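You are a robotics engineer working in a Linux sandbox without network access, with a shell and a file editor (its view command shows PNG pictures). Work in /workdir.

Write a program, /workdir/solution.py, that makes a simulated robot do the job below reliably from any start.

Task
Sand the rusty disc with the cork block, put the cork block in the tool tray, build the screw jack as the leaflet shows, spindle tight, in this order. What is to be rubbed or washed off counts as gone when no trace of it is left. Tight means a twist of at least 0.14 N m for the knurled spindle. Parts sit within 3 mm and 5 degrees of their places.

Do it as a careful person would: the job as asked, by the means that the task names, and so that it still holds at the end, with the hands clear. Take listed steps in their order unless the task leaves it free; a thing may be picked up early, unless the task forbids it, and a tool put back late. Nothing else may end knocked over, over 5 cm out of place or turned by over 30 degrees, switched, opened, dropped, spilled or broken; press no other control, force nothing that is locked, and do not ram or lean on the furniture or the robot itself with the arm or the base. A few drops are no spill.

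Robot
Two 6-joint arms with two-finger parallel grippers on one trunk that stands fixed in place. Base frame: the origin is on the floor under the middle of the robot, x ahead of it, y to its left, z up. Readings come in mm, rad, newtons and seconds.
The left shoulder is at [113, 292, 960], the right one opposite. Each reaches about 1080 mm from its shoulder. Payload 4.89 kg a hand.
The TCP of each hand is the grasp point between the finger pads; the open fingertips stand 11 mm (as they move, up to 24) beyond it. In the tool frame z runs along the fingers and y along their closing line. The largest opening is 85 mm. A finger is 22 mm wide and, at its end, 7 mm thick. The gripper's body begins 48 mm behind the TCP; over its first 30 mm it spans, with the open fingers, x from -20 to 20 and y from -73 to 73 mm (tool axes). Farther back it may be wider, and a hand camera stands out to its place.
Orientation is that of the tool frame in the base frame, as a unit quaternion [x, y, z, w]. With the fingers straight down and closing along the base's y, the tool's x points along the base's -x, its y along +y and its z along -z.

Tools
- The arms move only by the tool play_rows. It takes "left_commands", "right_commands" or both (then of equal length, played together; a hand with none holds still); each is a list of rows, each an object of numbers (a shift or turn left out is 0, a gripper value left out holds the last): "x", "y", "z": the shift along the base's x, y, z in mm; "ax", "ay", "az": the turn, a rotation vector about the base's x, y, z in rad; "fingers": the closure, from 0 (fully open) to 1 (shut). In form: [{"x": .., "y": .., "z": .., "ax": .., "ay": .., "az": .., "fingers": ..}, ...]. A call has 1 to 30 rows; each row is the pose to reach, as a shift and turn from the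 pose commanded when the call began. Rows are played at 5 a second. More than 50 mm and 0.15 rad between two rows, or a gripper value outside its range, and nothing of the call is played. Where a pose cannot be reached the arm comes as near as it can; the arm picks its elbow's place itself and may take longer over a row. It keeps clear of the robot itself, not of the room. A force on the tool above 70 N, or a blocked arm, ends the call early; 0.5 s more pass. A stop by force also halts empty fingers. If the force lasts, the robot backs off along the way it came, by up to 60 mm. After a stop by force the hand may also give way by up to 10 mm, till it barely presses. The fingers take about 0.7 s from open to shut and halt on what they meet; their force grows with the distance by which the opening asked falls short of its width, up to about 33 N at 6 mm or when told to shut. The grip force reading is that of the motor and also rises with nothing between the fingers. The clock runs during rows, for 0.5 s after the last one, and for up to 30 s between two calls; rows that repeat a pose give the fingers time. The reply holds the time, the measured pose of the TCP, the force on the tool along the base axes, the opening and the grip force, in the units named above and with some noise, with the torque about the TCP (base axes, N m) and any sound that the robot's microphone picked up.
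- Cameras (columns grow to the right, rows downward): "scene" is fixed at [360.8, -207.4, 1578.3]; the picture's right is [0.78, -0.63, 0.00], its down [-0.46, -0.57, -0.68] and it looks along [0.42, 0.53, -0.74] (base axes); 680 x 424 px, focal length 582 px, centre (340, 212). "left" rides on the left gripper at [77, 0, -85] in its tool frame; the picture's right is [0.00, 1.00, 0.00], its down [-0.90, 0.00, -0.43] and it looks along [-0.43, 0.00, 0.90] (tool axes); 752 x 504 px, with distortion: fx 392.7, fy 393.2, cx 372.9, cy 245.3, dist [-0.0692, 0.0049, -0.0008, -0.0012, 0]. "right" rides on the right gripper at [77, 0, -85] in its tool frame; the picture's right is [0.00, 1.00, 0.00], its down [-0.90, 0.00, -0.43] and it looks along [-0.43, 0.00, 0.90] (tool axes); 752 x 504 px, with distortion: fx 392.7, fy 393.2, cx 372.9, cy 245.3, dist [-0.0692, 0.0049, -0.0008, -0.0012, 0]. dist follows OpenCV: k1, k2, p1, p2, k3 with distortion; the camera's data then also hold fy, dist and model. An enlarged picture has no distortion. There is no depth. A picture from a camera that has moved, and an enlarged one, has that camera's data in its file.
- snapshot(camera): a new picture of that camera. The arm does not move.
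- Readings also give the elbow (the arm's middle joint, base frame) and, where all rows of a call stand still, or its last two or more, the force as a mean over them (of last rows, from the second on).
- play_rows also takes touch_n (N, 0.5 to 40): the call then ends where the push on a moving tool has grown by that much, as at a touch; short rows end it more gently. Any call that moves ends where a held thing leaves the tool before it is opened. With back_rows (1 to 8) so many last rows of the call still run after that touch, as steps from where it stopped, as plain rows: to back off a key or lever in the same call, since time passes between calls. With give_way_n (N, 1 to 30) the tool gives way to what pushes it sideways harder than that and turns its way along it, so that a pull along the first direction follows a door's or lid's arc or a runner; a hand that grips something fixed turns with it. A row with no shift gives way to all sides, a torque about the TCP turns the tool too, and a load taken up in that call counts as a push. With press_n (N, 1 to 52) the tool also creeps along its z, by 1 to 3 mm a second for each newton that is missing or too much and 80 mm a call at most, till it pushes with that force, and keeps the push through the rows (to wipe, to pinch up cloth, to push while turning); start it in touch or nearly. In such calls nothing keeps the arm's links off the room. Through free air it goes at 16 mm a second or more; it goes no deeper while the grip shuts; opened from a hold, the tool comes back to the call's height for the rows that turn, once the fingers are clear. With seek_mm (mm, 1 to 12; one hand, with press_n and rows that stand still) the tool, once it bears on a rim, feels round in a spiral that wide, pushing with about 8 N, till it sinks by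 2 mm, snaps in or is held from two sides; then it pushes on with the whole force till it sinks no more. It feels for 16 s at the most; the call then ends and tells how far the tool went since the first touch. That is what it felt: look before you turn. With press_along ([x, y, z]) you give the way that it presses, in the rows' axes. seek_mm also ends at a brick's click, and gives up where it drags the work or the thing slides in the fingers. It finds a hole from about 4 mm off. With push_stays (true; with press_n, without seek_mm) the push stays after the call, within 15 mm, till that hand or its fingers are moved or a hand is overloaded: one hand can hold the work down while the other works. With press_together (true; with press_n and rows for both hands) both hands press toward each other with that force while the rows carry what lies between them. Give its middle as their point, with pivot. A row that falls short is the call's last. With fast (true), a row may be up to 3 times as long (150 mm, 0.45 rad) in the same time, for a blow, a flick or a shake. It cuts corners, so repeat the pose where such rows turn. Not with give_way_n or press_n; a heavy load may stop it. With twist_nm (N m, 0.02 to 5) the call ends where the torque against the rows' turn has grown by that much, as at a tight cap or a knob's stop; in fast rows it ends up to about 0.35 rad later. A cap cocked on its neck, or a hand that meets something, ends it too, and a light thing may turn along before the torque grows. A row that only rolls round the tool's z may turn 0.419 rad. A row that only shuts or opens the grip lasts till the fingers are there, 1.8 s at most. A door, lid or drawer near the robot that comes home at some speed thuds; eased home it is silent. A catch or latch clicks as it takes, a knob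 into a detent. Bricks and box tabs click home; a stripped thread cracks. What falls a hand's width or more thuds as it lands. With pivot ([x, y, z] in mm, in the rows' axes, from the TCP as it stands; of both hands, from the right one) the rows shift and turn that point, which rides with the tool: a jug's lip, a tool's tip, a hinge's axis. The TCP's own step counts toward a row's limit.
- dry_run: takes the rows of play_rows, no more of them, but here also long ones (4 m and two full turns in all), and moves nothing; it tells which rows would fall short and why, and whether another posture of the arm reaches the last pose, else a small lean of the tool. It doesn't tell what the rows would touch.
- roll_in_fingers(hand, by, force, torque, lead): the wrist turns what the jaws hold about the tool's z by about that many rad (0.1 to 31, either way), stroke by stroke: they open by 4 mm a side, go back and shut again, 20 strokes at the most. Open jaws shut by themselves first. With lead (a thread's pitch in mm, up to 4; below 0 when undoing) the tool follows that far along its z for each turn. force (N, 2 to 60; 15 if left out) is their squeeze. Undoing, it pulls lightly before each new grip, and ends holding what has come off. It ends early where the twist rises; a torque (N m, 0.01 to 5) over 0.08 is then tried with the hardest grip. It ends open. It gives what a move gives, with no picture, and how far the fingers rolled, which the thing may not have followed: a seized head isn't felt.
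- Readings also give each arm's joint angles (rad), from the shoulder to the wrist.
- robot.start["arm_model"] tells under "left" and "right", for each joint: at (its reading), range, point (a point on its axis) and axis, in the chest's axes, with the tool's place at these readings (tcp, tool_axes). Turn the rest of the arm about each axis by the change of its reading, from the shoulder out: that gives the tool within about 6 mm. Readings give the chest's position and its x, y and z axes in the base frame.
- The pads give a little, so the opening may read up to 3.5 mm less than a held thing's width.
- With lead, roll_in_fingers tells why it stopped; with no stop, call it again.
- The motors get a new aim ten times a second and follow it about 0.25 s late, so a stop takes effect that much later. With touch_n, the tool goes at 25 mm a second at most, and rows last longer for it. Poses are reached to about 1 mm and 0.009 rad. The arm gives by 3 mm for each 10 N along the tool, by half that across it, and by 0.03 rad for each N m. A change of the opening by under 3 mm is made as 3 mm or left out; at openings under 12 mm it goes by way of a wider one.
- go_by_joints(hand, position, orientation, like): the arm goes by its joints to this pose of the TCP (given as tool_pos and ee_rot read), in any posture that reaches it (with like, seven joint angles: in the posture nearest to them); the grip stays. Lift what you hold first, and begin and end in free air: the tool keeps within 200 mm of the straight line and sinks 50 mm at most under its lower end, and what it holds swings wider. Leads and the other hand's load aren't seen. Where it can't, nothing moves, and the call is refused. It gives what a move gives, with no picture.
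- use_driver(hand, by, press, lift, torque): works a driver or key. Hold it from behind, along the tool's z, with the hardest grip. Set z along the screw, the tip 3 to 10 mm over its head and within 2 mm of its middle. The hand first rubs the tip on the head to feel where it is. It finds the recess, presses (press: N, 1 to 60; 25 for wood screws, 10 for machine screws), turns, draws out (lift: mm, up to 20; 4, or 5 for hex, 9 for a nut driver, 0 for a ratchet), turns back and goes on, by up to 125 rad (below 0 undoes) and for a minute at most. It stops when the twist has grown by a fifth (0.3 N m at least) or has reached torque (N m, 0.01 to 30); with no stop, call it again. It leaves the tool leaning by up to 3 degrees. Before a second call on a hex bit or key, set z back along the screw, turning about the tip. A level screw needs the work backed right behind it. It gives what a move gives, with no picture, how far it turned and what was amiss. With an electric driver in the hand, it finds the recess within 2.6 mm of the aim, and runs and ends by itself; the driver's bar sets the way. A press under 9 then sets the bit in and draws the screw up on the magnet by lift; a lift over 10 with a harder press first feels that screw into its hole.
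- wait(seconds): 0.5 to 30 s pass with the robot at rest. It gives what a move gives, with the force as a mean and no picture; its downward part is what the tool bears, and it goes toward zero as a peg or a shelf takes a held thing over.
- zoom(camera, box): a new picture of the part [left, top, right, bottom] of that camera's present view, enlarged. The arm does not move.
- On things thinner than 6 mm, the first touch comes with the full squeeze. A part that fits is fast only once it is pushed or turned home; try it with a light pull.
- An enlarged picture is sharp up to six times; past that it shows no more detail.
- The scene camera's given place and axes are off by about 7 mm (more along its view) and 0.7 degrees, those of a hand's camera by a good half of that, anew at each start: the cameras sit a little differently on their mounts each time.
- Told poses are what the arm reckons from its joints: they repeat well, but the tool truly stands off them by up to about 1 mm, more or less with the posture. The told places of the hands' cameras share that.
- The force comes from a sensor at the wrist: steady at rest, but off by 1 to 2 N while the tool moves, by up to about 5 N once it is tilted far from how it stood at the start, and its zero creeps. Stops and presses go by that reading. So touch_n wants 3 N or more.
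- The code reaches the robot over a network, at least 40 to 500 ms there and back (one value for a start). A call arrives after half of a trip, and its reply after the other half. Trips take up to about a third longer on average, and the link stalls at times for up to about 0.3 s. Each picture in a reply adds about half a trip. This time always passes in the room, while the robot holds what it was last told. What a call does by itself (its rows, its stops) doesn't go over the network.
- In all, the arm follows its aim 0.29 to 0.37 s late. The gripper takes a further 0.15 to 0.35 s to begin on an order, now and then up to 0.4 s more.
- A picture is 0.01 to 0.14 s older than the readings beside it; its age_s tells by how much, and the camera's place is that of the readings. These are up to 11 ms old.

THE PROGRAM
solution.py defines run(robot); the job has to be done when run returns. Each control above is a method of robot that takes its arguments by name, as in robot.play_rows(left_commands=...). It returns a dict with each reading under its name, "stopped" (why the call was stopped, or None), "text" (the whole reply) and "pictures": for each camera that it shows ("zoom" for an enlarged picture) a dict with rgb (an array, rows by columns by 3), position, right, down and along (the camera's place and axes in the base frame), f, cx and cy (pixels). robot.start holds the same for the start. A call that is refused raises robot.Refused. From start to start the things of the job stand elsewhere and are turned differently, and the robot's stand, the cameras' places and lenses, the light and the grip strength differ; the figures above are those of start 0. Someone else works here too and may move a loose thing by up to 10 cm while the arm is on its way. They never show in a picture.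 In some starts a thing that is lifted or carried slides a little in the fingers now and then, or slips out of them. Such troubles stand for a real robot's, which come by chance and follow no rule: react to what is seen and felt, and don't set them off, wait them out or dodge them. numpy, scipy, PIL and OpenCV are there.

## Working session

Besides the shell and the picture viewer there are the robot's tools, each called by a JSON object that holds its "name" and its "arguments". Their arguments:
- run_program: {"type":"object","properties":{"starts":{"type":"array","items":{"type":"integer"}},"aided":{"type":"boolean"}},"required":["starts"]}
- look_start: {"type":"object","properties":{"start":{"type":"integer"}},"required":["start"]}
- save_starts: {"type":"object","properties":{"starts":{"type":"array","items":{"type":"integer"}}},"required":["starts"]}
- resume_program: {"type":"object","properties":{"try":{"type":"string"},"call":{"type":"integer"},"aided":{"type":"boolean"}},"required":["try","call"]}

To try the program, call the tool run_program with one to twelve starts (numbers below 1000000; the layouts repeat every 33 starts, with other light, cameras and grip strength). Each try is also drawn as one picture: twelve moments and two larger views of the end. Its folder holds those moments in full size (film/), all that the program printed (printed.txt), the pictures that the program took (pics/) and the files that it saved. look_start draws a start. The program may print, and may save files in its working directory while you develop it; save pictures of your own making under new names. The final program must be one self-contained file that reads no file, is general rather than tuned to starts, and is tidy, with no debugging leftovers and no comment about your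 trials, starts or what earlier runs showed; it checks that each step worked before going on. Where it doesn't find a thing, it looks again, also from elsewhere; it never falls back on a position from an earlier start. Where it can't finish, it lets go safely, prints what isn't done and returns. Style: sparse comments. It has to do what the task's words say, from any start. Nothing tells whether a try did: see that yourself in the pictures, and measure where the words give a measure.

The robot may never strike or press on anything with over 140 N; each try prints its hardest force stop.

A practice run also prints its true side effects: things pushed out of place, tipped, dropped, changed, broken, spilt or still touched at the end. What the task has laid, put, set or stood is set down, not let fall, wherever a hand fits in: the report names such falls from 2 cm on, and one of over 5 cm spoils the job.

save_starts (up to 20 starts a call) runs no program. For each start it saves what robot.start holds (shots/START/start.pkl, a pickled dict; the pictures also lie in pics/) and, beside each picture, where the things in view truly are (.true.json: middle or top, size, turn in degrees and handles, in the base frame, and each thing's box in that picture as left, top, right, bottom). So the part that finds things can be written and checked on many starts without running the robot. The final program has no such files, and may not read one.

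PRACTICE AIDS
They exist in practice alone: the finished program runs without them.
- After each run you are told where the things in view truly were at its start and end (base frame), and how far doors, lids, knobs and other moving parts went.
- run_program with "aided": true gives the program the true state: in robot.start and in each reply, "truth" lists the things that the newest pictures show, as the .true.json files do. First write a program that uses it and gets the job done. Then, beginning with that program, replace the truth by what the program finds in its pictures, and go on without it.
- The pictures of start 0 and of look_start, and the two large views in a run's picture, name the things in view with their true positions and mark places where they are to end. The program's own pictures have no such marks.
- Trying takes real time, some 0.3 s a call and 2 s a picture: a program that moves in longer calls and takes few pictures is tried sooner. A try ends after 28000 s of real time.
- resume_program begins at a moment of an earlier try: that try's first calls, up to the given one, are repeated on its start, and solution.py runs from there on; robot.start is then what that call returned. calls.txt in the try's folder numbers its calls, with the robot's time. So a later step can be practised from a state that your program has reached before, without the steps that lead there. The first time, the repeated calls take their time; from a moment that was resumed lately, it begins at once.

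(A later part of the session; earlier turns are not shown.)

```bash
cd /workdir && cat dev/src/d_view.py dev/src/e_fit.py dev/src/f_plan.py
```

```text
# Colour classes as ranges of log(red / green) and log(green / blue).
COLOURS = {"red": ((0.5, 9), (-0.3, 0.4)), "yellow": ((0.0, 0.45), (0.56, 9)), "wood": ((0.12, 0.5), (0.13, 0.56)),
           "brick": ((0.38, 0.7), (0.03, 0.28)), "brown": ((0.12, 0.7), (0.1, 0.56)),
           "steel": ((-0.16, 0.2), (-0.16, 0.2)), "metal": ((-0.16, 0.5), (-0.16, 0.56))}


def sample(image, pixels):
    flat = np.resize(pixels.astype(np.float32), (pixels.size // 2048 + 1, 1024, 2))
    values = cv2.remap(image, flat, None, cv2.INTER_LINEAR).reshape(-1, *image.shape[2:])
    return values[:pixels.size // 2].reshape(*pixels.shape[:-1], *image.shape[2:])


def coloured(tones, colour):
    chroma, (low, high) = -np.diff(tones), np.transpose(COLOURS[colour])
    return ((low < chroma) & (chroma < high)).all(axis=-1).astype(np.float32)


def vivid(tones):
    return tones + 3 * (tones - tones.mean(axis=-1, keepdims=True))


class View:
    """A picture with its camera. With a gap it is a hand camera's, and the fingers are masked."""

    def __init__(self, picture, gap=None, mount=np.zeros(6)):
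        self.gap, self.rgb = gap, np.asarray(picture["rgb"], np.uint8)
        self.tone = np.log(cv2.GaussianBlur(self.rgb.astype(np.float32), (0, 0), 0.8) + 15)
        self.focal = np.array([picture["f"], picture.get("fy", picture["f"])])
        self.centre = np.array([picture["cx"], picture["cy"]])
        self.lens = np.array(picture.get("dist", np.zeros(5)), float)
        frame = np.transpose([picture[key] for key in ("right", "down", "along")])
        self.told = np.array(picture["position"]), Rotation.from_matrix(frame).as_matrix()
        self.set_mount(mount)

    def mounted(self, mount):
        eye, frame = self.told
        return eye + frame @ mount[:3], frame @ turn(mount[3:] / 500)

    def set_mount(self, mount):
        self.eye, self.frame = self.mounted(mount)
        self.free = np.pad(np.ones(np.subtract(self.rgb.shape[:2], 8), np.float32), 4)
        if self.gap is not None:
            spheres = hand_spheres(round(self.gap))
            spheres = spheres[spheres[:, 2] > -56]
            points = ((spheres[:, :3] - CAMERA) @ CAMERA_AXES - mount[:3]) @ turn(mount[3:] / 500)
            for pixel, radius in zip(self.pixels(points), (spheres[:, 3] + 1.5) * self.focal[0] / points[:, 2]):
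                cv2.circle(self.free, pixel.astype(int).tolist(), int(radius), 0, -1)

    def hide(self, thing):
        hull = cv2.convexHull(self.project(thing.place(thing.shape.edges[:, :3])).astype(np.int32))
        cv2.fillConvexPoly(self.free, hull, 0)
        cv2.polylines(self.free, [hull], True, 0, 30)

    def pixels(self, points):
        flat = np.clip(points[..., :2] / np.maximum(points[..., 2:], 1), -1.6, 1.6)
        square = (flat ** 2).sum(axis=-1, keepdims=True)
        k1, k2, p1, p2, k3 = self.lens
        scale = 1 + square * (k1 + square * (k2 + square * k3)) + 2 * flat @ [[p2], [p1]]
        return (flat * scale + square * [p2, p1]) * self.focal + self.centre

    def project(self, points):
        return self.pixels((points - self.eye) @ self.frame)

    def bearings(self, pixels):
        flat = cv2.undistortPoints(((pixels - self.centre) / self.focal)[:, None], np.eye(3), self.lens)[:, 0]
        return unit(np.column_stack([flat, np.ones(len(flat))]))

    def sees(self, points, things=()):
        seen = sample(self.free, self.project(points)) > 0.9
        steps = np.r_[np.arange(1.2, 10, 1.1), np.arange(11, 40, 2.5), np.arange(41, 130, 5)]
        for thing in things:
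            rays = unit(self.eye - points)
            near = seen & (np.linalg.norm(np.cross(thing.position - points, rays), axis=1) < thing.shape.extent)
            probes = points[near, None] + rays[near, None] * steps[:, None]
            seen[near] = thing.distance(probes.reshape(-1, 3)).reshape(-1, len(steps)).min(axis=1) > -0.45
        return seen

    def support(self, points, tangents, rough=False):
        """How well the picture's edges run along these short lines, from -1 to 1."""
        pixels = self.project(points)
        x, y = np.moveaxis(self.project(points + 0.3 * tangents) - pixels, -1, 0)
        grain = sample(self.rough_grain if rough else self.grain, pixels)
        return (grain[..., 0] * (x * x - y * y) + grain[..., 1] * 2 * x * y) / (x * x + y * y + 1e-9)

    def edge_offsets(self, pixels, normals, reach):
        """The signed distances to the likeliest edge along each normal, and their weights."""
        offsets = np.arange(-round(reach) - 1, round(reach) + 1.1, 0.5)
        profile = vivid(np.exp(0.6 * sample(self.tone, pixels[:, None] + offsets[:, None] * normals[:, None])))
        slope = np.linalg.norm(profile[:, 2:] - profile[:, :-2], axis=2)
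        before, middle, after = slope[:, :-2], slope[:, 1:-1], slope[:, 2:]
        merit = ((middle >= before) & (middle > after)) * middle / (middle + 1.0) / (1 + (offsets[2:-2] / reach) ** 2 * 2)
        best = np.arange(len(pixels)), merit.argmax(axis=1)
        fine = 0.25 * (before - after)[best] / np.minimum((before + after - 2 * middle)[best], -1e-6)
        weights = (merit[best] > 0) * middle[best] ** 2 / (middle[best] ** 2 + 0.5 ** 2)
        return offsets[2:-2][best[1]] + np.clip(fine, -0.25, 0.25), weights

    @cached_property
    def grain(self):
        """The direction of the edges as a doubled angle, scaled by how clear they are."""
        dx, dy = (cv2.Sobel(vivid(self.tone), cv2.CV_32F, *order, scale=1 / 8) for order in ((1, 0), (0, 1)))
        xx, yy, xy = (cv2.GaussianBlur(p.mean(axis=2), (0, 0), 1.0) for p in (dx * dx, dy * dy, dx * dy))
        return np.dstack([yy - xx, -2 * xy]) * (self.free / (xx + yy + 0.02 ** 2))[..., None]

    @cached_property
    def rough_grain(self):
        return cv2.GaussianBlur(self.grain, (0, 0), 1.6)

    def warmth(self, blur):
        return cv2.GaussianBlur(self.tone[..., 0] - self.tone[..., 2], (0, 0), blur)

    def salience(self, colour, size):
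        """Where a colour shows; grey metal shows as a patch under this size that is warmer than the table."""
        mask = coloured(self.tone, colour)
        if colour not in ("steel", "metal"):
            return mask
        excess = cv2.morphologyEx(self.warmth(1.0), cv2.MORPH_TOPHAT, np.ones((size, size), np.uint8))
        return mask * np.clip((excess - 0.03) / 0.15, 0, 1)

    @cached_property
    def features(self):
        grey = cv2.cvtColor(self.rgb, cv2.COLOR_RGB2GRAY)
        mask = cv2.erode(self.free, np.ones((15, 15))).astype(np.uint8)
        points, descriptors = cv2.SIFT_create(1500, contrastThreshold=0.015).detectAndCompute(grey, mask)
        return self.bearings(np.array([p.pt for p in points]) - 0.25), descriptors


def calibrate(views):
    """The hand camera's true seat on its mount, from features that several views share."""
    matches = []
    for (i, one), (j, other) in combinations(enumerate(views), 2):
        for best, second in cv2.BFMatcher().knnMatch(one.features[1], other.features[1], k=2):
            if best.distance < 0.75 * second.distance:
                matches.append((i, j, *one.features[0][best.queryIdx], *other.features[0][best.trainIdx]))
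    matches = np.array(matches)

    def misses(mount, rows):
        eyes, frames = map(np.array, zip(*[view.mounted(mount) for view in views]))
        i, j = rows[:, :2].astype(int).T
        a, b = np.einsum("nij,nj->ni", frames[i], rows[:, 2:5]), np.einsum("nij,nj->ni", frames[j], rows[:, 5:])
        between, normal = eyes[j] - eyes[i], np.cross(a, b)
        sine = np.linalg.norm(normal, axis=1) + 1e-9
        depths = np.array([(np.cross(between, ray) * normal).sum(axis=1) for ray in (a, b)]) / sine ** 2
        error = (between * normal).sum(axis=1) / sine / (np.hypot(*depths) + 1e-9) * views[0].focal[0]
        return error, (depths.min(axis=0) > 100) & (depths.max(axis=0) < 1500) & (sine > 0.08)

    mount = np.zeros(6)
    for limit in (25, 8, 3, 1.5):
        error, sound = misses(mount, matches)
        good = matches[sound & (abs(error) < limit)]
        mount = least_squares(lambda m: np.r_[misses(m, good)[0], m / 10], mount, loss="cauchy", f_scale=limit / 4).x
    return mount


def visible_outline(view, thing, others):
    lines = thing.shape.outline(thing.local(view.eye))
    points, tangents = thing.place(lines[:, :3]), lines[:, 3:] @ thing.axes.T
    seen = view.sees(points, [thing, *others])
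    return points[seen], tangents[seen]


def fit(thing, views, others=(), spread=(5, 5, 2, 0.1, 0.1, 0.3), frame=np.eye(3), reach=4.0):
    """Moves a thing's outline onto the edges in the views.

    Spread tells how far off it may be, as shifts and turns along the axes of frame.
    """
    first, change, stiffness = thing, np.zeros(6), np.diag(np.array(spread, float) ** -2)
    for share in (1, 1, 1, 0.7, 0.5, 0.35, 0.25, 0.2, 0.15):
        normal_matrix, pull = stiffness.copy(), -stiffness @ change
        for view in views:
            points, tangents = visible_outline(view, thing, others)
            if len(points) < 6:
                continue
            pixels = view.project(points)
            normals = unit(view.project(points + 0.1 * tangents) - pixels + 1e-9) @ [[0, 1], [-1, 0]]
            window = max(2.0, share * reach * view.focal[0] / np.linalg.norm(thing.position - view.eye))
            offsets, weights = view.edge_offsets(pixels, normals, window)
            weights *= 0.4 / (1 + (offsets / (0.35 * window)) ** 2)
            shifts = ((view.project(points[:, None] + 0.1 * frame.T) - pixels[:, None]) * normals[:, None]).sum(2) * 10
            slopes = np.hstack([shifts, np.cross((points - thing.position) @ frame, shifts)])
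            normal_matrix += slopes.T @ (slopes * weights[:, None])
            pull += slopes.T @ (weights * offsets)
        change += np.linalg.solve(normal_matrix, pull)
        thing = first.at(first.position + frame @ change[:3], turn(frame @ change[3:]) @ first.axes)
    return thing


def likeness(thing, views, others=(), share=0.25):
    """How well the views bear a thing out, from about 0 to 1; that share of its edges has to show."""
    edges, colours = [], []
    for view in views:
        edges += list(view.support(*visible_outline(view, thing, others)))
        for colour, points in [(thing.shape.colour, thing.shape.skin), *thing.shape.faces]:
            cover = others if points is thing.shape.skin else [thing, *others]
            points = thing.place(points)
            colours += list(coloured(sample(view.tone, view.project(points[view.sees(points, cover)])), colour))
    return np.sum(edges) / max(len(edges), share * len(thing.shape.edges)) * (np.mean(colours) if colours else 1.0)


def seen_mean(views, images, points, least):
    """For each row of points, the mean of the views' images where these show them."""
    total = weight = 0
    for view, image in zip(views, images):
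        pixels = view.project(points)
        free = sample(view.free, pixels)
        total, weight = total + (sample(image, pixels) * free).mean(axis=1), weight + free.mean(axis=1)
    return total / np.maximum(weight, least)


def scan(name, views, stances, others=(), tries=5, **options):
    """The likeness and fitted pose of the best match; stances are pairs of (positions, list of axes)."""
    shape, groups = SHAPES[name], []
    stances = [(positions, turns) for positions, turns in stances if len(positions)]
    height = stances[0][0][:, 2].mean() if stances else 0.0
    maps = [view.salience(shape.colour, int(52 * view.focal[0] / max(view.eye[2] - height, 100))) for view in views]

    def contrast(positions, inside, outside):
        return (seen_mean(views, maps, positions[:, None] + inside, (len(views) + 1) / 2)
                - 0.8 * seen_mean(views, maps, positions[:, None] + outside, 0.05))

    core, rim = spots([10, max(shape.extent / 4, 12)], 0)[::5], spots([shape.extent + 4], 0)[::4]
    for positions, turns in stances:
        positions = positions[np.argsort(-contrast(positions, core, rim))[:800]]
        for axes in turns:
            scores = contrast(positions, shape.skin[::len(shape.skin) // 30 + 1] @ axes.T, shape.halo(axes))
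            for _ in range(3):
                near = np.linalg.norm(positions - positions[scores.argmax()], axis=1) < 0.6 * shape.extent
                best = np.argsort(-np.where(near, scores, -9))[:30]
                groups.append((scores[best], positions[best], axes))
                scores[near] = -9
    poses = []
    for scores, positions, axes in sorted(groups, key=lambda group: -group[0][0])[:70]:
        total = count = 0
        for view in views:
            lines = shape.outline((view.eye - positions[0]) @ axes)
            points = positions[:, None] + lines[:, :3] @ axes.T
            total += view.support(points, lines[:, 3:] @ axes.T, rough=True).sum(axis=1)
            count += sample(view.free, view.project(points)).sum(axis=1)
        poses += zip(scores + 1.5 * total / np.maximum(count, 20), positions, [axes] * len(scores))
    results, tried = [(0.0, None)], []
    for _, position, axes in sorted(poses, key=lambda pose: -pose[0]):
        if all(np.linalg.norm(position - p) > 8 or np.linalg.norm(turn_between(axes, a)) > 0.3 for p, a in tried):
            tried.append((position, axes))
            thing = fit(Thing(name, position, axes), views, others, **options)
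            results.append((likeness(thing, views, others), thing))
            if len(tried) == tries:
                break
    score, thing = max(results, key=lambda result: result[0])
    if thing and shape.twin is not None:
        twin = fit(thing.at(axes=thing.axes @ shape.twin), views, others, **options)
        score, thing = max((score, thing), (likeness(twin, views, others), twin), key=lambda result: result[0])
    return score, thing


def fit_in_hand(expected, view, axes):
    """The likeness and pose of a held thing, which can only slide and swivel between the pads."""
    shifts, results = lattice(10, 10, 1.25) @ axes[:, [0, 2, 1]].T, []
    for angle in np.arange(-0.32, 0.33, 0.08):
        thing = expected.at(axes=turn(axes[:, 1] * angle) @ expected.axes)
        points, tangents = visible_outline(view, thing, [])
        merit = view.support(points + shifts[:, None], tangents, rough=True).sum(axis=1) / max(len(points), 1)
        for shift in {0, *np.argsort(-merit)[:9:3]}:
            found = thing.at(thing.position + shifts[shift] * (shift > 0))
            for reach in (2.5, 1.5):
                found = fit(found, [view], (), (4, 0.3, 4, 0.01, 0.15, 0.01), axes, reach)
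            change = np.linalg.norm(found.position - expected.position) / 70
            change += np.linalg.norm(turn_between(expected.axes, found.axes)) / 3
            results.append((likeness(found, [view], share=0.15) - change, found))
    return max(results, key=lambda result: result[0])


def find_leaflet(views, body):
    """The leaflet's pose behind the jack, where the lower part of its outline parts light from dark."""
    inside, outside = (np.array([(inset, y, 0) for y in range(-200, 201, 16)]
                                + [(x, s * (214 - inset), 0) for s in (-1, 1) for x in range(10, 120, 12)])
                       for inset in (4, -4))
    places, light, options = body.place(lattice(48, 120, 4) + [75, 0, 0]), [view.tone[..., 0] for view in views], []
    for angle in np.arange(-0.16, 0.17, 0.02):
        axes = body.axes @ turn_z(angle) @ LEAFLET_AXES
        scores = (seen_mean(views, light, places[:, None] + inside @ axes.T, 0.05)
                  - seen_mean(views, light, places[:, None] + outside @ axes.T, 0.05))
        options.append((scores.max(), Thing("leaflet", places[scores.argmax()], axes, LEAFLET)))
    return max(options, key=lambda option: option[0])


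def lying(angle, rise=0.0):
    """Axes whose z points along a heading, raised above the level by an angle."""
    return turn_z(angle) @ turn([0, np.pi / 2 - rise, 0])


def spins(count, sweep=2 * np.pi, axes=np.eye(3)):
    return [turn_z(angle) @ axes for angle in np.linspace(0, sweep, count, endpoint=False)]


# The ways a thing can rest, the usual one first: the height of its origin and its possible axes.
RESTS = {
    "holder": [(0, spins(12, np.pi / 2))],
    "rack": [(0, spins(72))],
    "tray": [(0, spins(30, np.pi))],
    "block": [(16, spins(24, np.pi)), (24, spins(18, np.pi, turn([np.pi / 2, 0, 0]))), (40, spins(12, np.pi, lying(0)))],
    "disc": [(3.5, spins(1))],
    "ring": [(5.5, spins(1)), (16, spins(12, np.pi, lying(0)))],
    "saddle": [(14, spins(1)), (14, [DOWN]), (19.7, spins(18, axes=lying(0, 0.71))), (29, spins(18, axes=lying(0)))],
    "spindle": [(20, [axes for rise in (0, 0.43, -0.45) for axes in spins(30, axes=lying(0, rise))]), (31, spins(1))],
}


class Hold:
    """A way to hold a thing: the tool's axes in the thing's frame, and how far the fingertips pass a site on it."""

    def __init__(self, name, cost, site, axes, width, bite=0.0):
        tcp = site + axes[:, 2] * (bite - fingertip(width))
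        self.cost, self.width, self.load = cost, width, Thing(name, -tcp @ axes, axes.T)


def leaning(lean, roll=0.0):
    return turn([0, lean, 0]) @ DOWN @ turn_z(roll)


def top_holds(name, width, lowest, leans=(0, 0.2, 0.38, 0.55, 0.75), offsets=(0,), frame=np.eye(3)):
    """Holds from above, in a frame on the thing, whose lowest fingertip corner is at a given height."""
    for lean, side, offset in product(leans, (1, -1), offsets):
        axes = leaning(side * lean)
        corner = [offset + side * np.interp(lean, (0, 0.2, 0.55, 1.1), (11, 6, 3, -3)), 0, lowest]
        if lean or side > 0:
            yield Hold(name, 4 * lean + abs(offset) / 15, frame @ (corner + 11 * side * axes[:, 0]), frame @ axes, width)


def spindle_holds():
    for lean, roll in product((0.78, 0.6, 0.95, 1.13, 0.43), (0, np.pi)):
        yield Hold("spindle", 2 * abs(lean - 0.8) + roll / 3, 0 * UP, leaning(-lean, roll), 40, 11)
    yield from top_holds("spindle", 40, -5)


def spindle_shifts():
    """Holds that only serve to move the lying spindle out of a tight spot."""
    for roll in (0, np.pi):
        yield Hold("spindle", 0, 0 * UP, leaning(-np.pi / 2, roll), 40, 11)
        yield Hold("spindle", 1, 21 * UP, leaning(-np.pi / 2, roll), 12, 8)
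        yield Hold("spindle", 0.5, 0 * UP, leaning(-np.pi / 2, roll + np.pi / 2), 16, -11.5)
        yield Hold("spindle", 1, 2.5 * UP, leaning(-np.pi / 2, roll + np.pi / 2), 67, 8)


STEEP = (0.55, 0.75, 0.95, 1.15)
HOLDS = {
    "block": [*top_holds("block", 48, -5, offsets=(0, 12, -12, 24, -24))],
    "disc": [*top_holds("disc", 50, -1.5)],
    "ring": [*top_holds("ring", 32, -3)],
    "saddle": [*top_holds("saddle", 58, -3)],
    "spindle": [*spindle_holds()],
}
SHIFTS = {
    "block": [*top_holds("block", 48, -5, (0, 0.3, *STEEP)), *top_holds("block", 48, -5, STEEP, frame=DOWN),
              *[hold for s in (1, -1) for hold in top_holds("block", 32, -5, STEEP, frame=turn([s * np.pi / 2, 0, 0]))]],
    "disc": HOLDS["disc"],
    "ring": HOLDS["ring"],
    "saddle": [*HOLDS["saddle"], *top_holds("saddle", 58, -12, STEEP, frame=DOWN)],
    "spindle": [*spindle_shifts(), *top_holds("spindle", 40, -5)],
}

# How a thing may be left on the table: its height, axes and cost, and the holds that are to take it next.
LAYS = {
    "block": [(16, np.eye(3), 0, HOLDS["block"][:1]), (40, lying(0), 6, [*top_holds("block", 48, -5, [0.75])])],
    "disc": [(3.5, np.eye(3), 0, HOLDS["disc"][:1])],
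    "ring": [(5.5, np.eye(3), 0, HOLDS["ring"][:1])],
    "saddle": [(14, np.eye(3), 0, HOLDS["saddle"][:1]), (25.8, lying(0, 0.37), 6, HOLDS["saddle"][-2:])],
    "spindle": [(20, lying(0), 0, HOLDS["spindle"][:1]), (31, np.eye(3), 8, SHIFTS["spindle"][8:9])],
}
STANDOFF = 70.0


def alike(thing):
    """The poses in which a thing looks the same."""
    turns = spins(2 if thing.name == "block" else 24)
    return [thing.at(axes=thing.axes @ spin) for spin in turns + (spins(24, axes=DOWN) if thing.name == "ring" else [])]


def hand_for(load, thing):
    axes = thing.axes @ load.axes.T
    return thing.position - axes @ load.position, axes


class Planner:
    """Weighs holds and goals by reach and room among things; snags are hand poses at which a grasp failed."""

    def __init__(self, arm, things, snags=()):
        self.arm, self.things, self.snags = arm, things, snags

    def room(self, position, axes, gap, load=None, more=()):
        q = self.arm.kinematics.joints(position, axes, 0.06)
        return -np.inf if q is None else clearance(self.arm.spheres(q, gap, load), [*self.things, *more])

    def effort(self, position, axes, start):
        q = self.arm.kinematics.joints(position, axes, 0.06) if axes[2, 2] < -0.3 else None
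        if q is None:
            return np.inf, None
        return 0.12 * abs(q - start).max() + 3 * max(0.6 - q[2], 0) + 2 * max(abs(q[4] - np.pi / 2) - 0.7, 0), q

    def ways_to_take(self, thing, hold):
        for pose in alike(thing):
            position, axes = hand_for(hold.load, pose)
            cost, q = self.effort(position, axes, self.arm.q)
            if q is None or self.room(position, axes, hold.width) < 0.8:
                continue
            cost += 3 * sum(np.linalg.norm(position - p) < 15 and abs(axes[:, 1] @ a[:, 1]) > 0.85 for p, a in self.snags)
            for slack in (16, 10, 6):
                gap = min(hold.width + slack, OPEN)
                way = [position - back * axes[:, 2] for back in (0, 12, 30, 50, STANDOFF)]
                if all(self.room(p, axes, gap, more=[thing]) > 0.8 for p in way):
                    ease = min(self.room(position + up * UP, axes, gap) for up in (5, 25, 50))
                    if ease > 0.8:
                        yield cost + 3 * abs(axes[2, 1]) + (16 - slack) / 8 + max(6 - ease, 0) / 4, q, pose, gap
                        break

    def way_to_put(self, load, width, goals, start):
        """The cheapest goal that a held thing can be brought to, with its cost."""
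        options = [(goal.cost + self.effort(*hand_for(load, goal.pose), start)[0], goal) for goal in goals]
        for cost, goal in sorted(options, key=lambda option: option[0]):
            if np.isinf(cost):
                break
            position, axes = hand_for(load, goal.pose)
            places = [position + 4 * UP + goal.pose.axes @ shift for shift in goal.sway]
            if all(self.room(p, axes, gap, None if goal.entry else load) > 2
                   for p in [*places, position + (goal.entry + 35) * UP] for gap in (width, width + 12)):
                return cost, goal
        return np.inf, None

    def choose(self, thing, holds, errands):
        """The best (hold, pose, opening) that serves one goal of each errand, or None."""
        best = (np.inf, None)
        for hold in sorted(holds, key=lambda hold: hold.cost):
            if hold.cost > best[0]:
                break
            ways = list(self.ways_to_take(thing, hold))
            if ways:
                cost, q, pose, gap = min(ways, key=lambda way: way[0])
                cost += hold.cost + sum(self.way_to_put(hold.load, hold.width, goals, q)[0] for goals in errands)
                best = min(best, (cost, (hold, pose, gap)), key=lambda option: option[0])
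        return best[1]


class Goal:
    """A pose to bring a thing to; entry is how deep it goes in or over, and sway where it has to move about."""

    def __init__(self, pose, entry=0.0, cost=0.0, sway=((0, 0, 0),)):
        self.pose, self.entry, self.cost, self.sway = pose, entry, cost, sway
```

{"name": "run_program", "arguments": {"starts": [11,12,14,15,17,19,20,23,27,31]}}

```text
start 11: the program ran to its end; ended at 564 s after 231 calls; force stops 0; side effects: none; picture: runs/019_start11/film.png
truly, at the start (base frame, mm): cork block middle [713.0, 188.0, 756.0], turned -74.0 degrees; rusty disc middle [855.0, 125.0, 763.0], turned 0.0 degrees; tool tray top [772.0, 28.0, 744.0], turned -91.0 degrees; thrust ring middle [798.0, 436.0, 773.0], turned -90.0 degrees; jack saddle middle [792.0, 315.0, 754.0], turned -74.0 degrees; knurled spindle middle [792.0, 550.0, 760.0], turned -116.0 degrees; vice screw bar middle [480.0, 535.0, 846.0], turned to 0.0 degrees (shut 0.0, open 200.0); vice jaw middle [480.0, 610.0, 870.0], slid to 0.0 (shut 0.0, open 80.0)
truly, at the end (base frame, mm): cork block middle [772.0, 27.0, 760.0], turned 179.0 degrees; rusty disc middle [870.0, 260.0, 871.0], turned 0.0 degrees; tool tray top [773.0, 28.0, 744.0], turned -91.0 degrees; thrust ring middle [870.0, 260.0, 838.0], turned -120.0 degrees; jack saddle middle [870.0, 260.0, 857.0], turned -90.0 degrees; knurled spindle middle [870.0, 260.0, 826.0], turned 22.0 degrees; jack leaflet middle [1032.0, 286.0, 873.0], turned -86.0 degrees; tool tray middle [773.0, 28.0, 747.0], turned -91.0 degrees; vice screw bar middle [480.0, 535.0, 846.0], turned to 0.0 degrees (shut 0.0, open 200.0)
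truly, parts that move: vice screw bar turns from 0 (shut) to 200 (open) degrees: 0 at the start, 0 to 0 on the way, 0 at the end; vice jaw slides from 0 (shut) to 80 (open) mm: 0 at the start, 0 to 0 on the way, 0 at the end
The job is done.

start 12: the program ran to its end; ended at 569 s after 239 calls; force stops 0; side effects: none; picture: runs/019_start12/film.png
truly, at the start (base frame, mm): cork block middle [666.0, 400.0, 756.0], turned -2.0 degrees; rusty disc middle [805.0, 175.0, 763.0], turned 0.0 degrees; tool tray top [746.0, 80.0, 744.0], turned -90.0 degrees; thrust ring middle [725.0, 480.0, 773.0], turned -90.0 degrees; jack saddle middle [624.0, 514.0, 754.0], turned 53.0 degrees; knurled spindle middle [739.0, 541.0, 760.0], turned 138.0 degrees; vice screw bar middle [430.0, 585.0, 846.0], turned to 0.0 degrees (shut 0.0, open 200.0); vice jaw middle [430.0, 660.0, 870.0], slid to 0.0 (shut 0.0, open 80.0); tool tray middle [746.0, 80.0, 747.0], turned -90.0 degrees; top tool cabinet drawer middle [769.0, -400.0, 872.0], slid to 0.0 (shut 0.0, open 375.0)
truly, at the end (base frame, mm): cork block middle [745.0, 80.0, 760.0], turned -179.0 degrees; rusty disc middle [820.0, 311.0, 871.0], turned -152.0 degrees; tool tray top [746.0, 80.0, 744.0], turned -90.0 degrees; thrust ring middle [820.0, 310.0, 838.0], turned -120.0 degrees; jack saddle middle [820.0, 310.0, 857.0], turned 69.0 degrees; knurled spindle middle [820.0, 310.0, 826.0], turned -119.0 degrees; jack leaflet middle [983.0, 293.0, 873.0], turned -89.0 degrees; tool tray middle [746.0, 80.0, 747.0], turned -90.0 degrees; top tool cabinet drawer middle [769.0, -400.0, 872.0], slid to 0.0 (shut 0.0, open 375.0)
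truly, parts that move: vice screw bar turns from 0 (shut) to 200 (open) degrees: 0 at the start, 0 to 0 on the way, 0 at the end; vice jaw slides from 0 (shut) to 80 (open) mm: 0 at the start, 0 to 0 on the way, 0 at the end; top tool cabinet drawer slides from 0 (shut) to 375 (open) mm: 0 at the start, 0 to 0 on the way, 0 at the end
Trying again: the disc slipped out of the fingers
The job is done.

start 14: the program ran to its end; ended at 523 s after 198 calls; force stops 0; side effects: none; picture: runs/019_start14/film.png
truly, at the start (base frame, mm): cork block middle [716.0, 229.0, 756.0], turned -150.0 degrees; rusty disc middle [805.0, 125.0, 763.0], turned 0.0 degrees; tool tray top [760.0, 13.0, 744.0], turned -74.0 degrees; thrust ring middle [725.0, 430.0, 773.0], turned -90.0 degrees; jack saddle middle [684.0, 126.0, 754.0], turned -92.0 degrees; knurled spindle middle [832.0, 503.0, 762.0], turned 172.0 degrees; vice screw bar middle [430.0, 535.0, 846.0], turned to 0.0 degrees (shut 0.0, open 200.0); vice jaw middle [430.0, 610.0, 870.0], slid to 0.0 (shut 0.0, open 80.0); tool tray middle [760.0, 13.0, 747.0], turned -74.0 degrees; top tool cabinet drawer middle [769.0, -450.0, 872.0], slid to 0.0 (shut 0.0, open 375.0)
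truly, at the end (base frame, mm): cork block middle [757.0, 12.0, 760.0], turned -164.0 degrees; rusty disc middle [820.0, 260.0, 871.0], turned 15.0 degrees; tool tray top [760.0, 13.0, 744.0], turned -74.0 degrees; thrust ring middle [820.0, 260.0, 838.0], turned -90.0 degrees; jack saddle middle [820.0, 260.0, 857.0], turned -92.0 degrees; knurled spindle middle [820.0, 260.0, 826.0], turned 131.0 degrees; jack leaflet middle [987.0, 280.0, 873.0], turned -88.0 degrees; tool tray middle [760.0, 13.0, 747.0], turned -74.0 degrees; top tool cabinet drawer middle [769.0, -450.0, 872.0], slid to 0.0 (shut 0.0, open 375.0)
truly, parts that move: vice screw bar turns from 0 (shut) to 200 (open) degrees: 0 at the start, 0 to 0 on the way, 0 at the end; vice jaw slides from 0 (shut) to 80 (open) mm: 0 at the start, 0 to 0 on the way, 0 at the end; top tool cabinet drawer slides from 0 (shut) to 375 (open) mm: 0 at the start, 0 to 0 on the way, 0 at the end; bottom left small parts cabinet drawer slides from 0 (shut) to 125 (open) mm: 0 at the start, 0 to 0 on the way, 0 at the end
The job is done.

start 15: the program ran to its end; ended at 516 s after 205 calls; force stops 0; side effects: none; picture: runs/019_start15/film.png
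truly, at the start (base frame, mm): cork block middle [738.0, 270.0, 756.0], turned -68.0 degrees; rusty disc middle [855.0, 275.0, 763.0], turned 0.0 degrees; tool tray top [825.0, 148.0, 744.0], turned -93.0 degrees; thrust ring middle [813.0, 586.0, 773.0], turned -92.0 degrees; jack saddle middle [700.0, 488.0, 754.0], turned -110.0 degrees; knurled spindle middle [740.0, 335.0, 762.0], turned 90.0 degrees; vice screw bar middle [480.0, 685.0, 846.0], turned to 0.0 degrees (shut 0.0, open 200.0); vice jaw middle [480.0, 760.0, 870.0], slid to 0.0 (shut 0.0, open 80.0); tool tray middle [825.0, 148.0, 747.0], turned -93.0 degrees; top tool cabinet drawer middle [819.0, -300.0, 872.0], slid to 0.0 (shut 0.0, open 375.0)
truly, at the end (base frame, mm): cork block middle [821.0, 148.0, 760.0], turned 177.0 degrees; rusty disc middle [870.0, 409.0, 871.0], turned 22.0 degrees; tool tray top [825.0, 148.0, 744.0], turned -93.0 degrees; thrust ring middle [870.0, 410.0, 838.0], turned -91.0 degrees; jack saddle middle [870.0, 410.0, 857.0], turned -150.0 degrees; knurled spindle middle [870.0, 410.0, 826.0], turned 169.0 degrees; jack leaflet middle [1028.0, 360.0, 873.0], turned -95.0 degrees; tool tray middle [825.0, 148.0, 747.0], turned -93.0 degrees; top tool cabinet drawer middle [819.0, -300.0, 872.0], slid to 0.0 (shut 0.0, open 375.0)
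truly, parts that move: vice screw bar turns from 0 (shut) to 200 (open) degrees: 0 at the start, 0 to 0 on the way, 0 at the end; vice jaw slides from 0 (shut) to 80 (open) mm: 0 at the start, 0 to 0 on the way, 0 at the end; top tool cabinet drawer slides from 0 (shut) to 375 (open) mm: 0 at the start, 0 to 0 on the way, 0 at the end; bottom left small parts cabinet drawer slides from 0 (shut) to 125 (open) mm: 0 at the start, 0 to 0 on the way, 0 at the end; second tool cabinet drawer slides from 0 (shut) to 375 (open) mm: 0 at the start, 0 to 0 on the way, 0 at the end
The job is done.

start 17: the program ran to its end; ended at 538 s after 196 calls; force stops 0; side effects: none; picture: runs/019_start17/film.png
truly, at the start (base frame, mm): cork block middle [649.0, -368.0, 756.0], turned 46.0 degrees; rusty disc middle [658.0, -551.0, 763.0], turned -45.0 degrees; tool tray top [538.0, -535.0, 744.0], turned -44.0 degrees; thrust ring middle [841.0, -296.0, 773.0], turned -148.0 degrees; jack saddle middle [744.0, -388.0, 754.0], turned -83.0 degrees; knurled spindle middle [943.0, -225.0, 760.0], turned 89.0 degrees; tool tray middle [538.0, -535.0, 747.0], turned -44.0 degrees; vice screw bar middle [682.0, 4.0, 846.0], turned to 0.0 degrees (shut 0.0, open 200.0); vice jaw middle [735.0, 57.0, 870.0], slid to 0.0 (shut 0.0, open 80.0)
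truly, at the end (base frame, mm): cork block middle [539.0, -536.0, 760.0], turned 37.0 degrees; rusty disc middle [764.0, -466.0, 871.0], turned -16.0 degrees; tool tray top [539.0, -535.0, 744.0], turned -44.0 degrees; thrust ring middle [763.0, -467.0, 838.0], turned -179.0 degrees; jack saddle middle [764.0, -466.0, 857.0], turned -83.0 degrees; knurled spindle middle [764.0, -466.0, 826.0], turned 33.0 degrees; jack leaflet middle [865.0, -603.0, 873.0], turned -135.0 degrees; tool tray middle [539.0, -535.0, 747.0], turned -44.0 degrees
truly, parts that move: vice screw bar turns from 0 (shut) to 200 (open) degrees: 0 at the start, 0 to 0 on the way, 0 at the end; vice jaw slides from 0 (shut) to 80 (open) mm: 0 at the start, 0 to 0 on the way, 0 at the end
The job is done.

start 19: the program ran to its end; ended at 534 s after 221 calls; force stops 0; side effects: none; picture: runs/019_start19/film.png
truly, at the start (base frame, mm): cork block middle [773.0, 282.0, 756.0], turned 94.0 degrees; rusty disc middle [855.0, 225.0, 763.0], turned 0.0 degrees; tool tray top [763.0, 105.0, 744.0], turned -98.0 degrees; thrust ring middle [775.0, 530.0, 773.0], turned -90.0 degrees; jack saddle middle [793.0, 374.0, 754.0], turned -92.0 degrees; knurled spindle middle [775.0, 586.0, 760.0], turned -169.0 degrees; vice screw bar middle [480.0, 635.0, 846.0], turned to 0.0 degrees (shut 0.0, open 200.0); vice jaw middle [480.0, 710.0, 870.0], slid to 0.0 (shut 0.0, open 80.0); tool tray middle [763.0, 105.0, 747.0], turned -98.0 degrees
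truly, at the end (base frame, mm): cork block middle [767.0, 104.0, 760.0], turned -7.0 degrees; rusty disc middle [870.0, 360.0, 871.0], turned 14.0 degrees; tool tray top [763.0, 105.0, 744.0], turned -98.0 degrees; jack saddle middle [870.0, 360.0, 857.0], turned -107.0 degrees; jack leaflet middle [1026.0, 303.0, 873.0], turned -92.0 degrees; tool tray middle [763.0, 105.0, 747.0], turned -98.0 degrees; top tool cabinet drawer middle [819.0, -350.0, 872.0], slid to 0.0 (shut 0.0, open 375.0); vice screw bar middle [480.0, 635.0, 846.0], turned to 0.0 degrees (shut 0.0, open 200.0)
truly, parts that move: vice screw bar turns from 0 (shut) to 200 (open) degrees: 0 at the start, 0 to 0 on the way, 0 at the end; vice jaw slides from 0 (shut) to 80 (open) mm: 0 at the start, 0 to 0 on the way, 0 at the end; top tool cabinet drawer slides from 0 (shut) to 375 (open) mm: 0 at the start, 0 to 0 on the way, 0 at the end
The job is done.

start 20: the program ran to its end; ended at 1009 s after 554 calls; force stops 0; side effects: none; picture: runs/019_start20/film.png
truly, at the start (base frame, mm): cork block middle [779.0, 256.0, 756.0], turned -170.0 degrees; rusty disc middle [905.0, 225.0, 763.0], turned 0.0 degrees; tool tray top [852.0, 113.0, 744.0], turned -85.0 degrees; thrust ring middle [872.0, 523.0, 773.0], turned -77.0 degrees; jack saddle middle [722.0, 360.0, 754.0], turned -8.0 degrees; knurled spindle middle [930.0, 478.0, 762.0], turned 171.0 degrees; vice screw bar middle [530.0, 635.0, 846.0], turned to 0.0 degrees (shut 0.0, open 200.0); vice jaw middle [530.0, 710.0, 870.0], slid to 0.0 (shut 0.0, open 80.0); tool tray middle [852.0, 113.0, 747.0], turned -85.0 degrees
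truly, at the end (base frame, mm): cork block middle [850.0, 113.0, 760.0], turned -175.0 degrees; rusty disc middle [905.0, 226.0, 764.0], turned 0.0 degrees; tool tray top [852.0, 113.0, 744.0], turned -85.0 degrees; thrust ring middle [902.0, 528.0, 773.0], turned -84.0 degrees; jack saddle middle [722.0, 360.0, 754.0], turned -8.0 degrees; knurled spindle middle [920.0, 360.0, 826.0], turned 82.0 degrees; jack leaflet middle [1088.0, 384.0, 873.0], turned -93.0 degrees; tool tray middle [852.0, 113.0, 747.0], turned -85.0 degrees
truly, parts that move: vice screw bar turns from 0 (shut) to 200 (open) degrees: 0 at the start, 0 to 0 on the way, 0 at the end; vice jaw slides from 0 (shut) to 80 (open) mm: 0 at the start, 0 to 0 on the way, 0 at the end
Trying again: the fingers did not close on the ring
Trying again: the ring is not where it was seen
Trying again: the ring is not where it was seen
Trying again: the ring is not where it was seen
Trying again: the ring is not where it was seen
Trying again: the ring is not where it was seen
Trying again: the ring is not where it was seen
Trying again: the ring is not where it was seen
Not done: put the ring on the spindle; put the saddle on the spindle; lay the disc in the saddle; check the result

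start 23: the program ran to its end; ended at 487 s after 196 calls; force stops 0; side effects: none; picture: runs/019_start23/film.png
truly, at the start (base frame, mm): cork block middle [683.0, 287.0, 756.0], turned -101.0 degrees; rusty disc middle [805.0, 225.0, 763.0], turned 0.0 degrees; tool tray top [743.0, 118.0, 744.0], turned -107.0 degrees; thrust ring middle [752.0, 530.0, 773.0], turned -76.0 degrees; jack saddle middle [682.0, 607.0, 754.0], turned 42.0 degrees; knurled spindle middle [749.0, 374.0, 762.0], turned -150.0 degrees; vice screw bar middle [430.0, 635.0, 846.0], turned to 0.0 degrees (shut 0.0, open 200.0); vice jaw middle [430.0, 710.0, 870.0], slid to 0.0 (shut 0.0, open 80.0); tool tray middle [743.0, 118.0, 747.0], turned -107.0 degrees; top tool cabinet drawer middle [769.0, -350.0, 872.0], slid to 0.0 (shut 0.0, open 375.0)
truly, at the end (base frame, mm): cork block middle [742.0, 115.0, 760.0], turned 163.0 degrees; rusty disc middle [821.0, 360.0, 871.0], turned 0.0 degrees; tool tray top [743.0, 118.0, 744.0], turned -107.0 degrees; thrust ring middle [820.0, 360.0, 838.0], turned -90.0 degrees; jack saddle middle [820.0, 360.0, 857.0], turned 47.0 degrees; knurled spindle middle [820.0, 360.0, 826.0], turned -100.0 degrees; jack leaflet middle [975.0, 399.0, 873.0], turned -91.0 degrees; tool tray middle [743.0, 118.0, 747.0], turned -107.0 degrees; top tool cabinet drawer middle [769.0, -350.0, 872.0], slid to 0.0 (shut 0.0, open 375.0)
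truly, parts that move: vice screw bar turns from 0 (shut) to 200 (open) degrees: 0 at the start, 0 to 0 on the way, 0 at the end; vice jaw slides from 0 (shut) to 80 (open) mm: 0 at the start, 0 to 0 on the way, 0 at the end; top tool cabinet drawer slides from 0 (shut) to 375 (open) mm: 0 at the start, 0 to 0 on the way, 0 at the end; bottom left small parts cabinet drawer slides from 0 (shut) to 125 (open) mm: 0 at the start, 0 to 0 on the way, 0 at the end
The job is done.

start 27: the program ran to its end; ended at 573 s after 229 calls; force stops 0; side effects: none; picture: runs/019_start27/film.png
truly, at the start (base frame, mm): cork block middle [704.0, 282.0, 756.0], turned 129.0 degrees; rusty disc middle [805.0, 225.0, 763.0], turned 0.0 degrees; tool tray top [713.0, 115.0, 744.0], turned -99.0 degrees; thrust ring middle [750.0, 536.0, 773.0], turned -82.0 degrees; jack saddle middle [695.0, 608.0, 754.0], turned 77.0 degrees; knurled spindle middle [633.0, 454.0, 760.0], turned -60.0 degrees; vice screw bar middle [430.0, 635.0, 846.0], turned to 0.0 degrees (shut 0.0, open 200.0); vice jaw middle [430.0, 710.0, 870.0], slid to 0.0 (shut 0.0, open 80.0); tool tray middle [713.0, 115.0, 747.0], turned -99.0 degrees; top tool cabinet drawer middle [769.0, -350.0, 872.0], slid to 0.0 (shut 0.0, open 375.0)
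truly, at the end (base frame, mm): cork block middle [712.0, 115.0, 760.0], turned -9.0 degrees; rusty disc middle [821.0, 360.0, 871.0], turned 7.0 degrees; tool tray top [713.0, 115.0, 744.0], turned -99.0 degrees; thrust ring middle [820.0, 360.0, 838.0], turned -112.0 degrees; jack saddle middle [820.0, 360.0, 857.0], turned 33.0 degrees; knurled spindle middle [820.0, 360.0, 826.0], turned -122.0 degrees; jack leaflet middle [974.0, 311.0, 873.0], turned -92.0 degrees; top tool cabinet drawer middle [769.0, -350.0, 872.0], slid to 0.0 (shut 0.0, open 375.0); tool tray middle [713.0, 115.0, 747.0], turned -99.0 degrees
truly, parts that move: vice screw bar turns from 0 (shut) to 200 (open) degrees: 0 at the start, 0 to 0 on the way, 0 at the end; vice jaw slides from 0 (shut) to 80 (open) mm: 0 at the start, 0 to 0 on the way, 0 at the end; top tool cabinet drawer slides from 0 (shut) to 375 (open) mm: 0 at the start, 0 to 0 on the way, 0 at the end; bottom left small parts cabinet drawer slides from 0 (shut) to 125 (open) mm: 0 at the start, 0 to 0 on the way, 0 at the end
The job is done.

start 31: the program ran to its end; ended at 549 s after 237 calls; force stops 0; side effects: none; picture: runs/019_start31/film.png
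truly, at the start (base frame, mm): cork block middle [688.0, 237.0, 756.0], turned 59.0 degrees; rusty disc middle [805.0, 175.0, 763.0], turned 0.0 degrees; tool tray top [779.0, 76.0, 744.0], turned -101.0 degrees; thrust ring middle [752.0, 485.0, 773.0], turned -103.0 degrees; jack saddle middle [834.0, 412.0, 754.0], turned -42.0 degrees; knurled spindle middle [764.0, 240.0, 762.0], turned -121.0 degrees; vice screw bar middle [430.0, 585.0, 846.0], turned to 0.0 degrees (shut 0.0, open 200.0); vice jaw middle [430.0, 660.0, 870.0], slid to 0.0 (shut 0.0, open 80.0); tool tray middle [779.0, 76.0, 747.0], turned -101.0 degrees; top tool cabinet drawer middle [769.0, -400.0, 872.0], slid to 0.0 (shut 0.0, open 375.0)
truly, at the end (base frame, mm): cork block middle [778.0, 77.0, 760.0], turned -11.0 degrees; rusty disc middle [820.0, 310.0, 871.0], turned 15.0 degrees; tool tray top [779.0, 76.0, 744.0], turned -101.0 degrees; thrust ring middle [820.0, 310.0, 838.0], turned -120.0 degrees; jack saddle middle [820.0, 310.0, 857.0], turned -57.0 degrees; knurled spindle middle [820.0, 310.0, 826.0], turned -76.0 degrees; jack leaflet middle [987.0, 357.0, 873.0], turned -90.0 degrees; tool tray middle [779.0, 76.0, 747.0], turned -101.0 degrees; top tool cabinet drawer middle [769.0, -400.0, 872.0], slid to 0.0 (shut 0.0, open 375.0)
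truly, parts that move: vice screw bar turns from 0 (shut) to 200 (open) degrees: 0 at the start, 0 to 0 on the way, 0 at the end; vice jaw slides from 0 (shut) to 80 (open) mm: 0 at the start, 0 to 0 on the way, 0 at the end; top tool cabinet drawer slides from 0 (shut) to 375 (open) mm: 0 at the start, 0 to 0 on the way, 0 at the end; bottom left small parts cabinet drawer slides from 0 (shut) to 125 (open) mm: 0 at the start, 0 to 0 on the way, 0 at the end
Trying again: the fingers did not close on the ring
The job is done.
```

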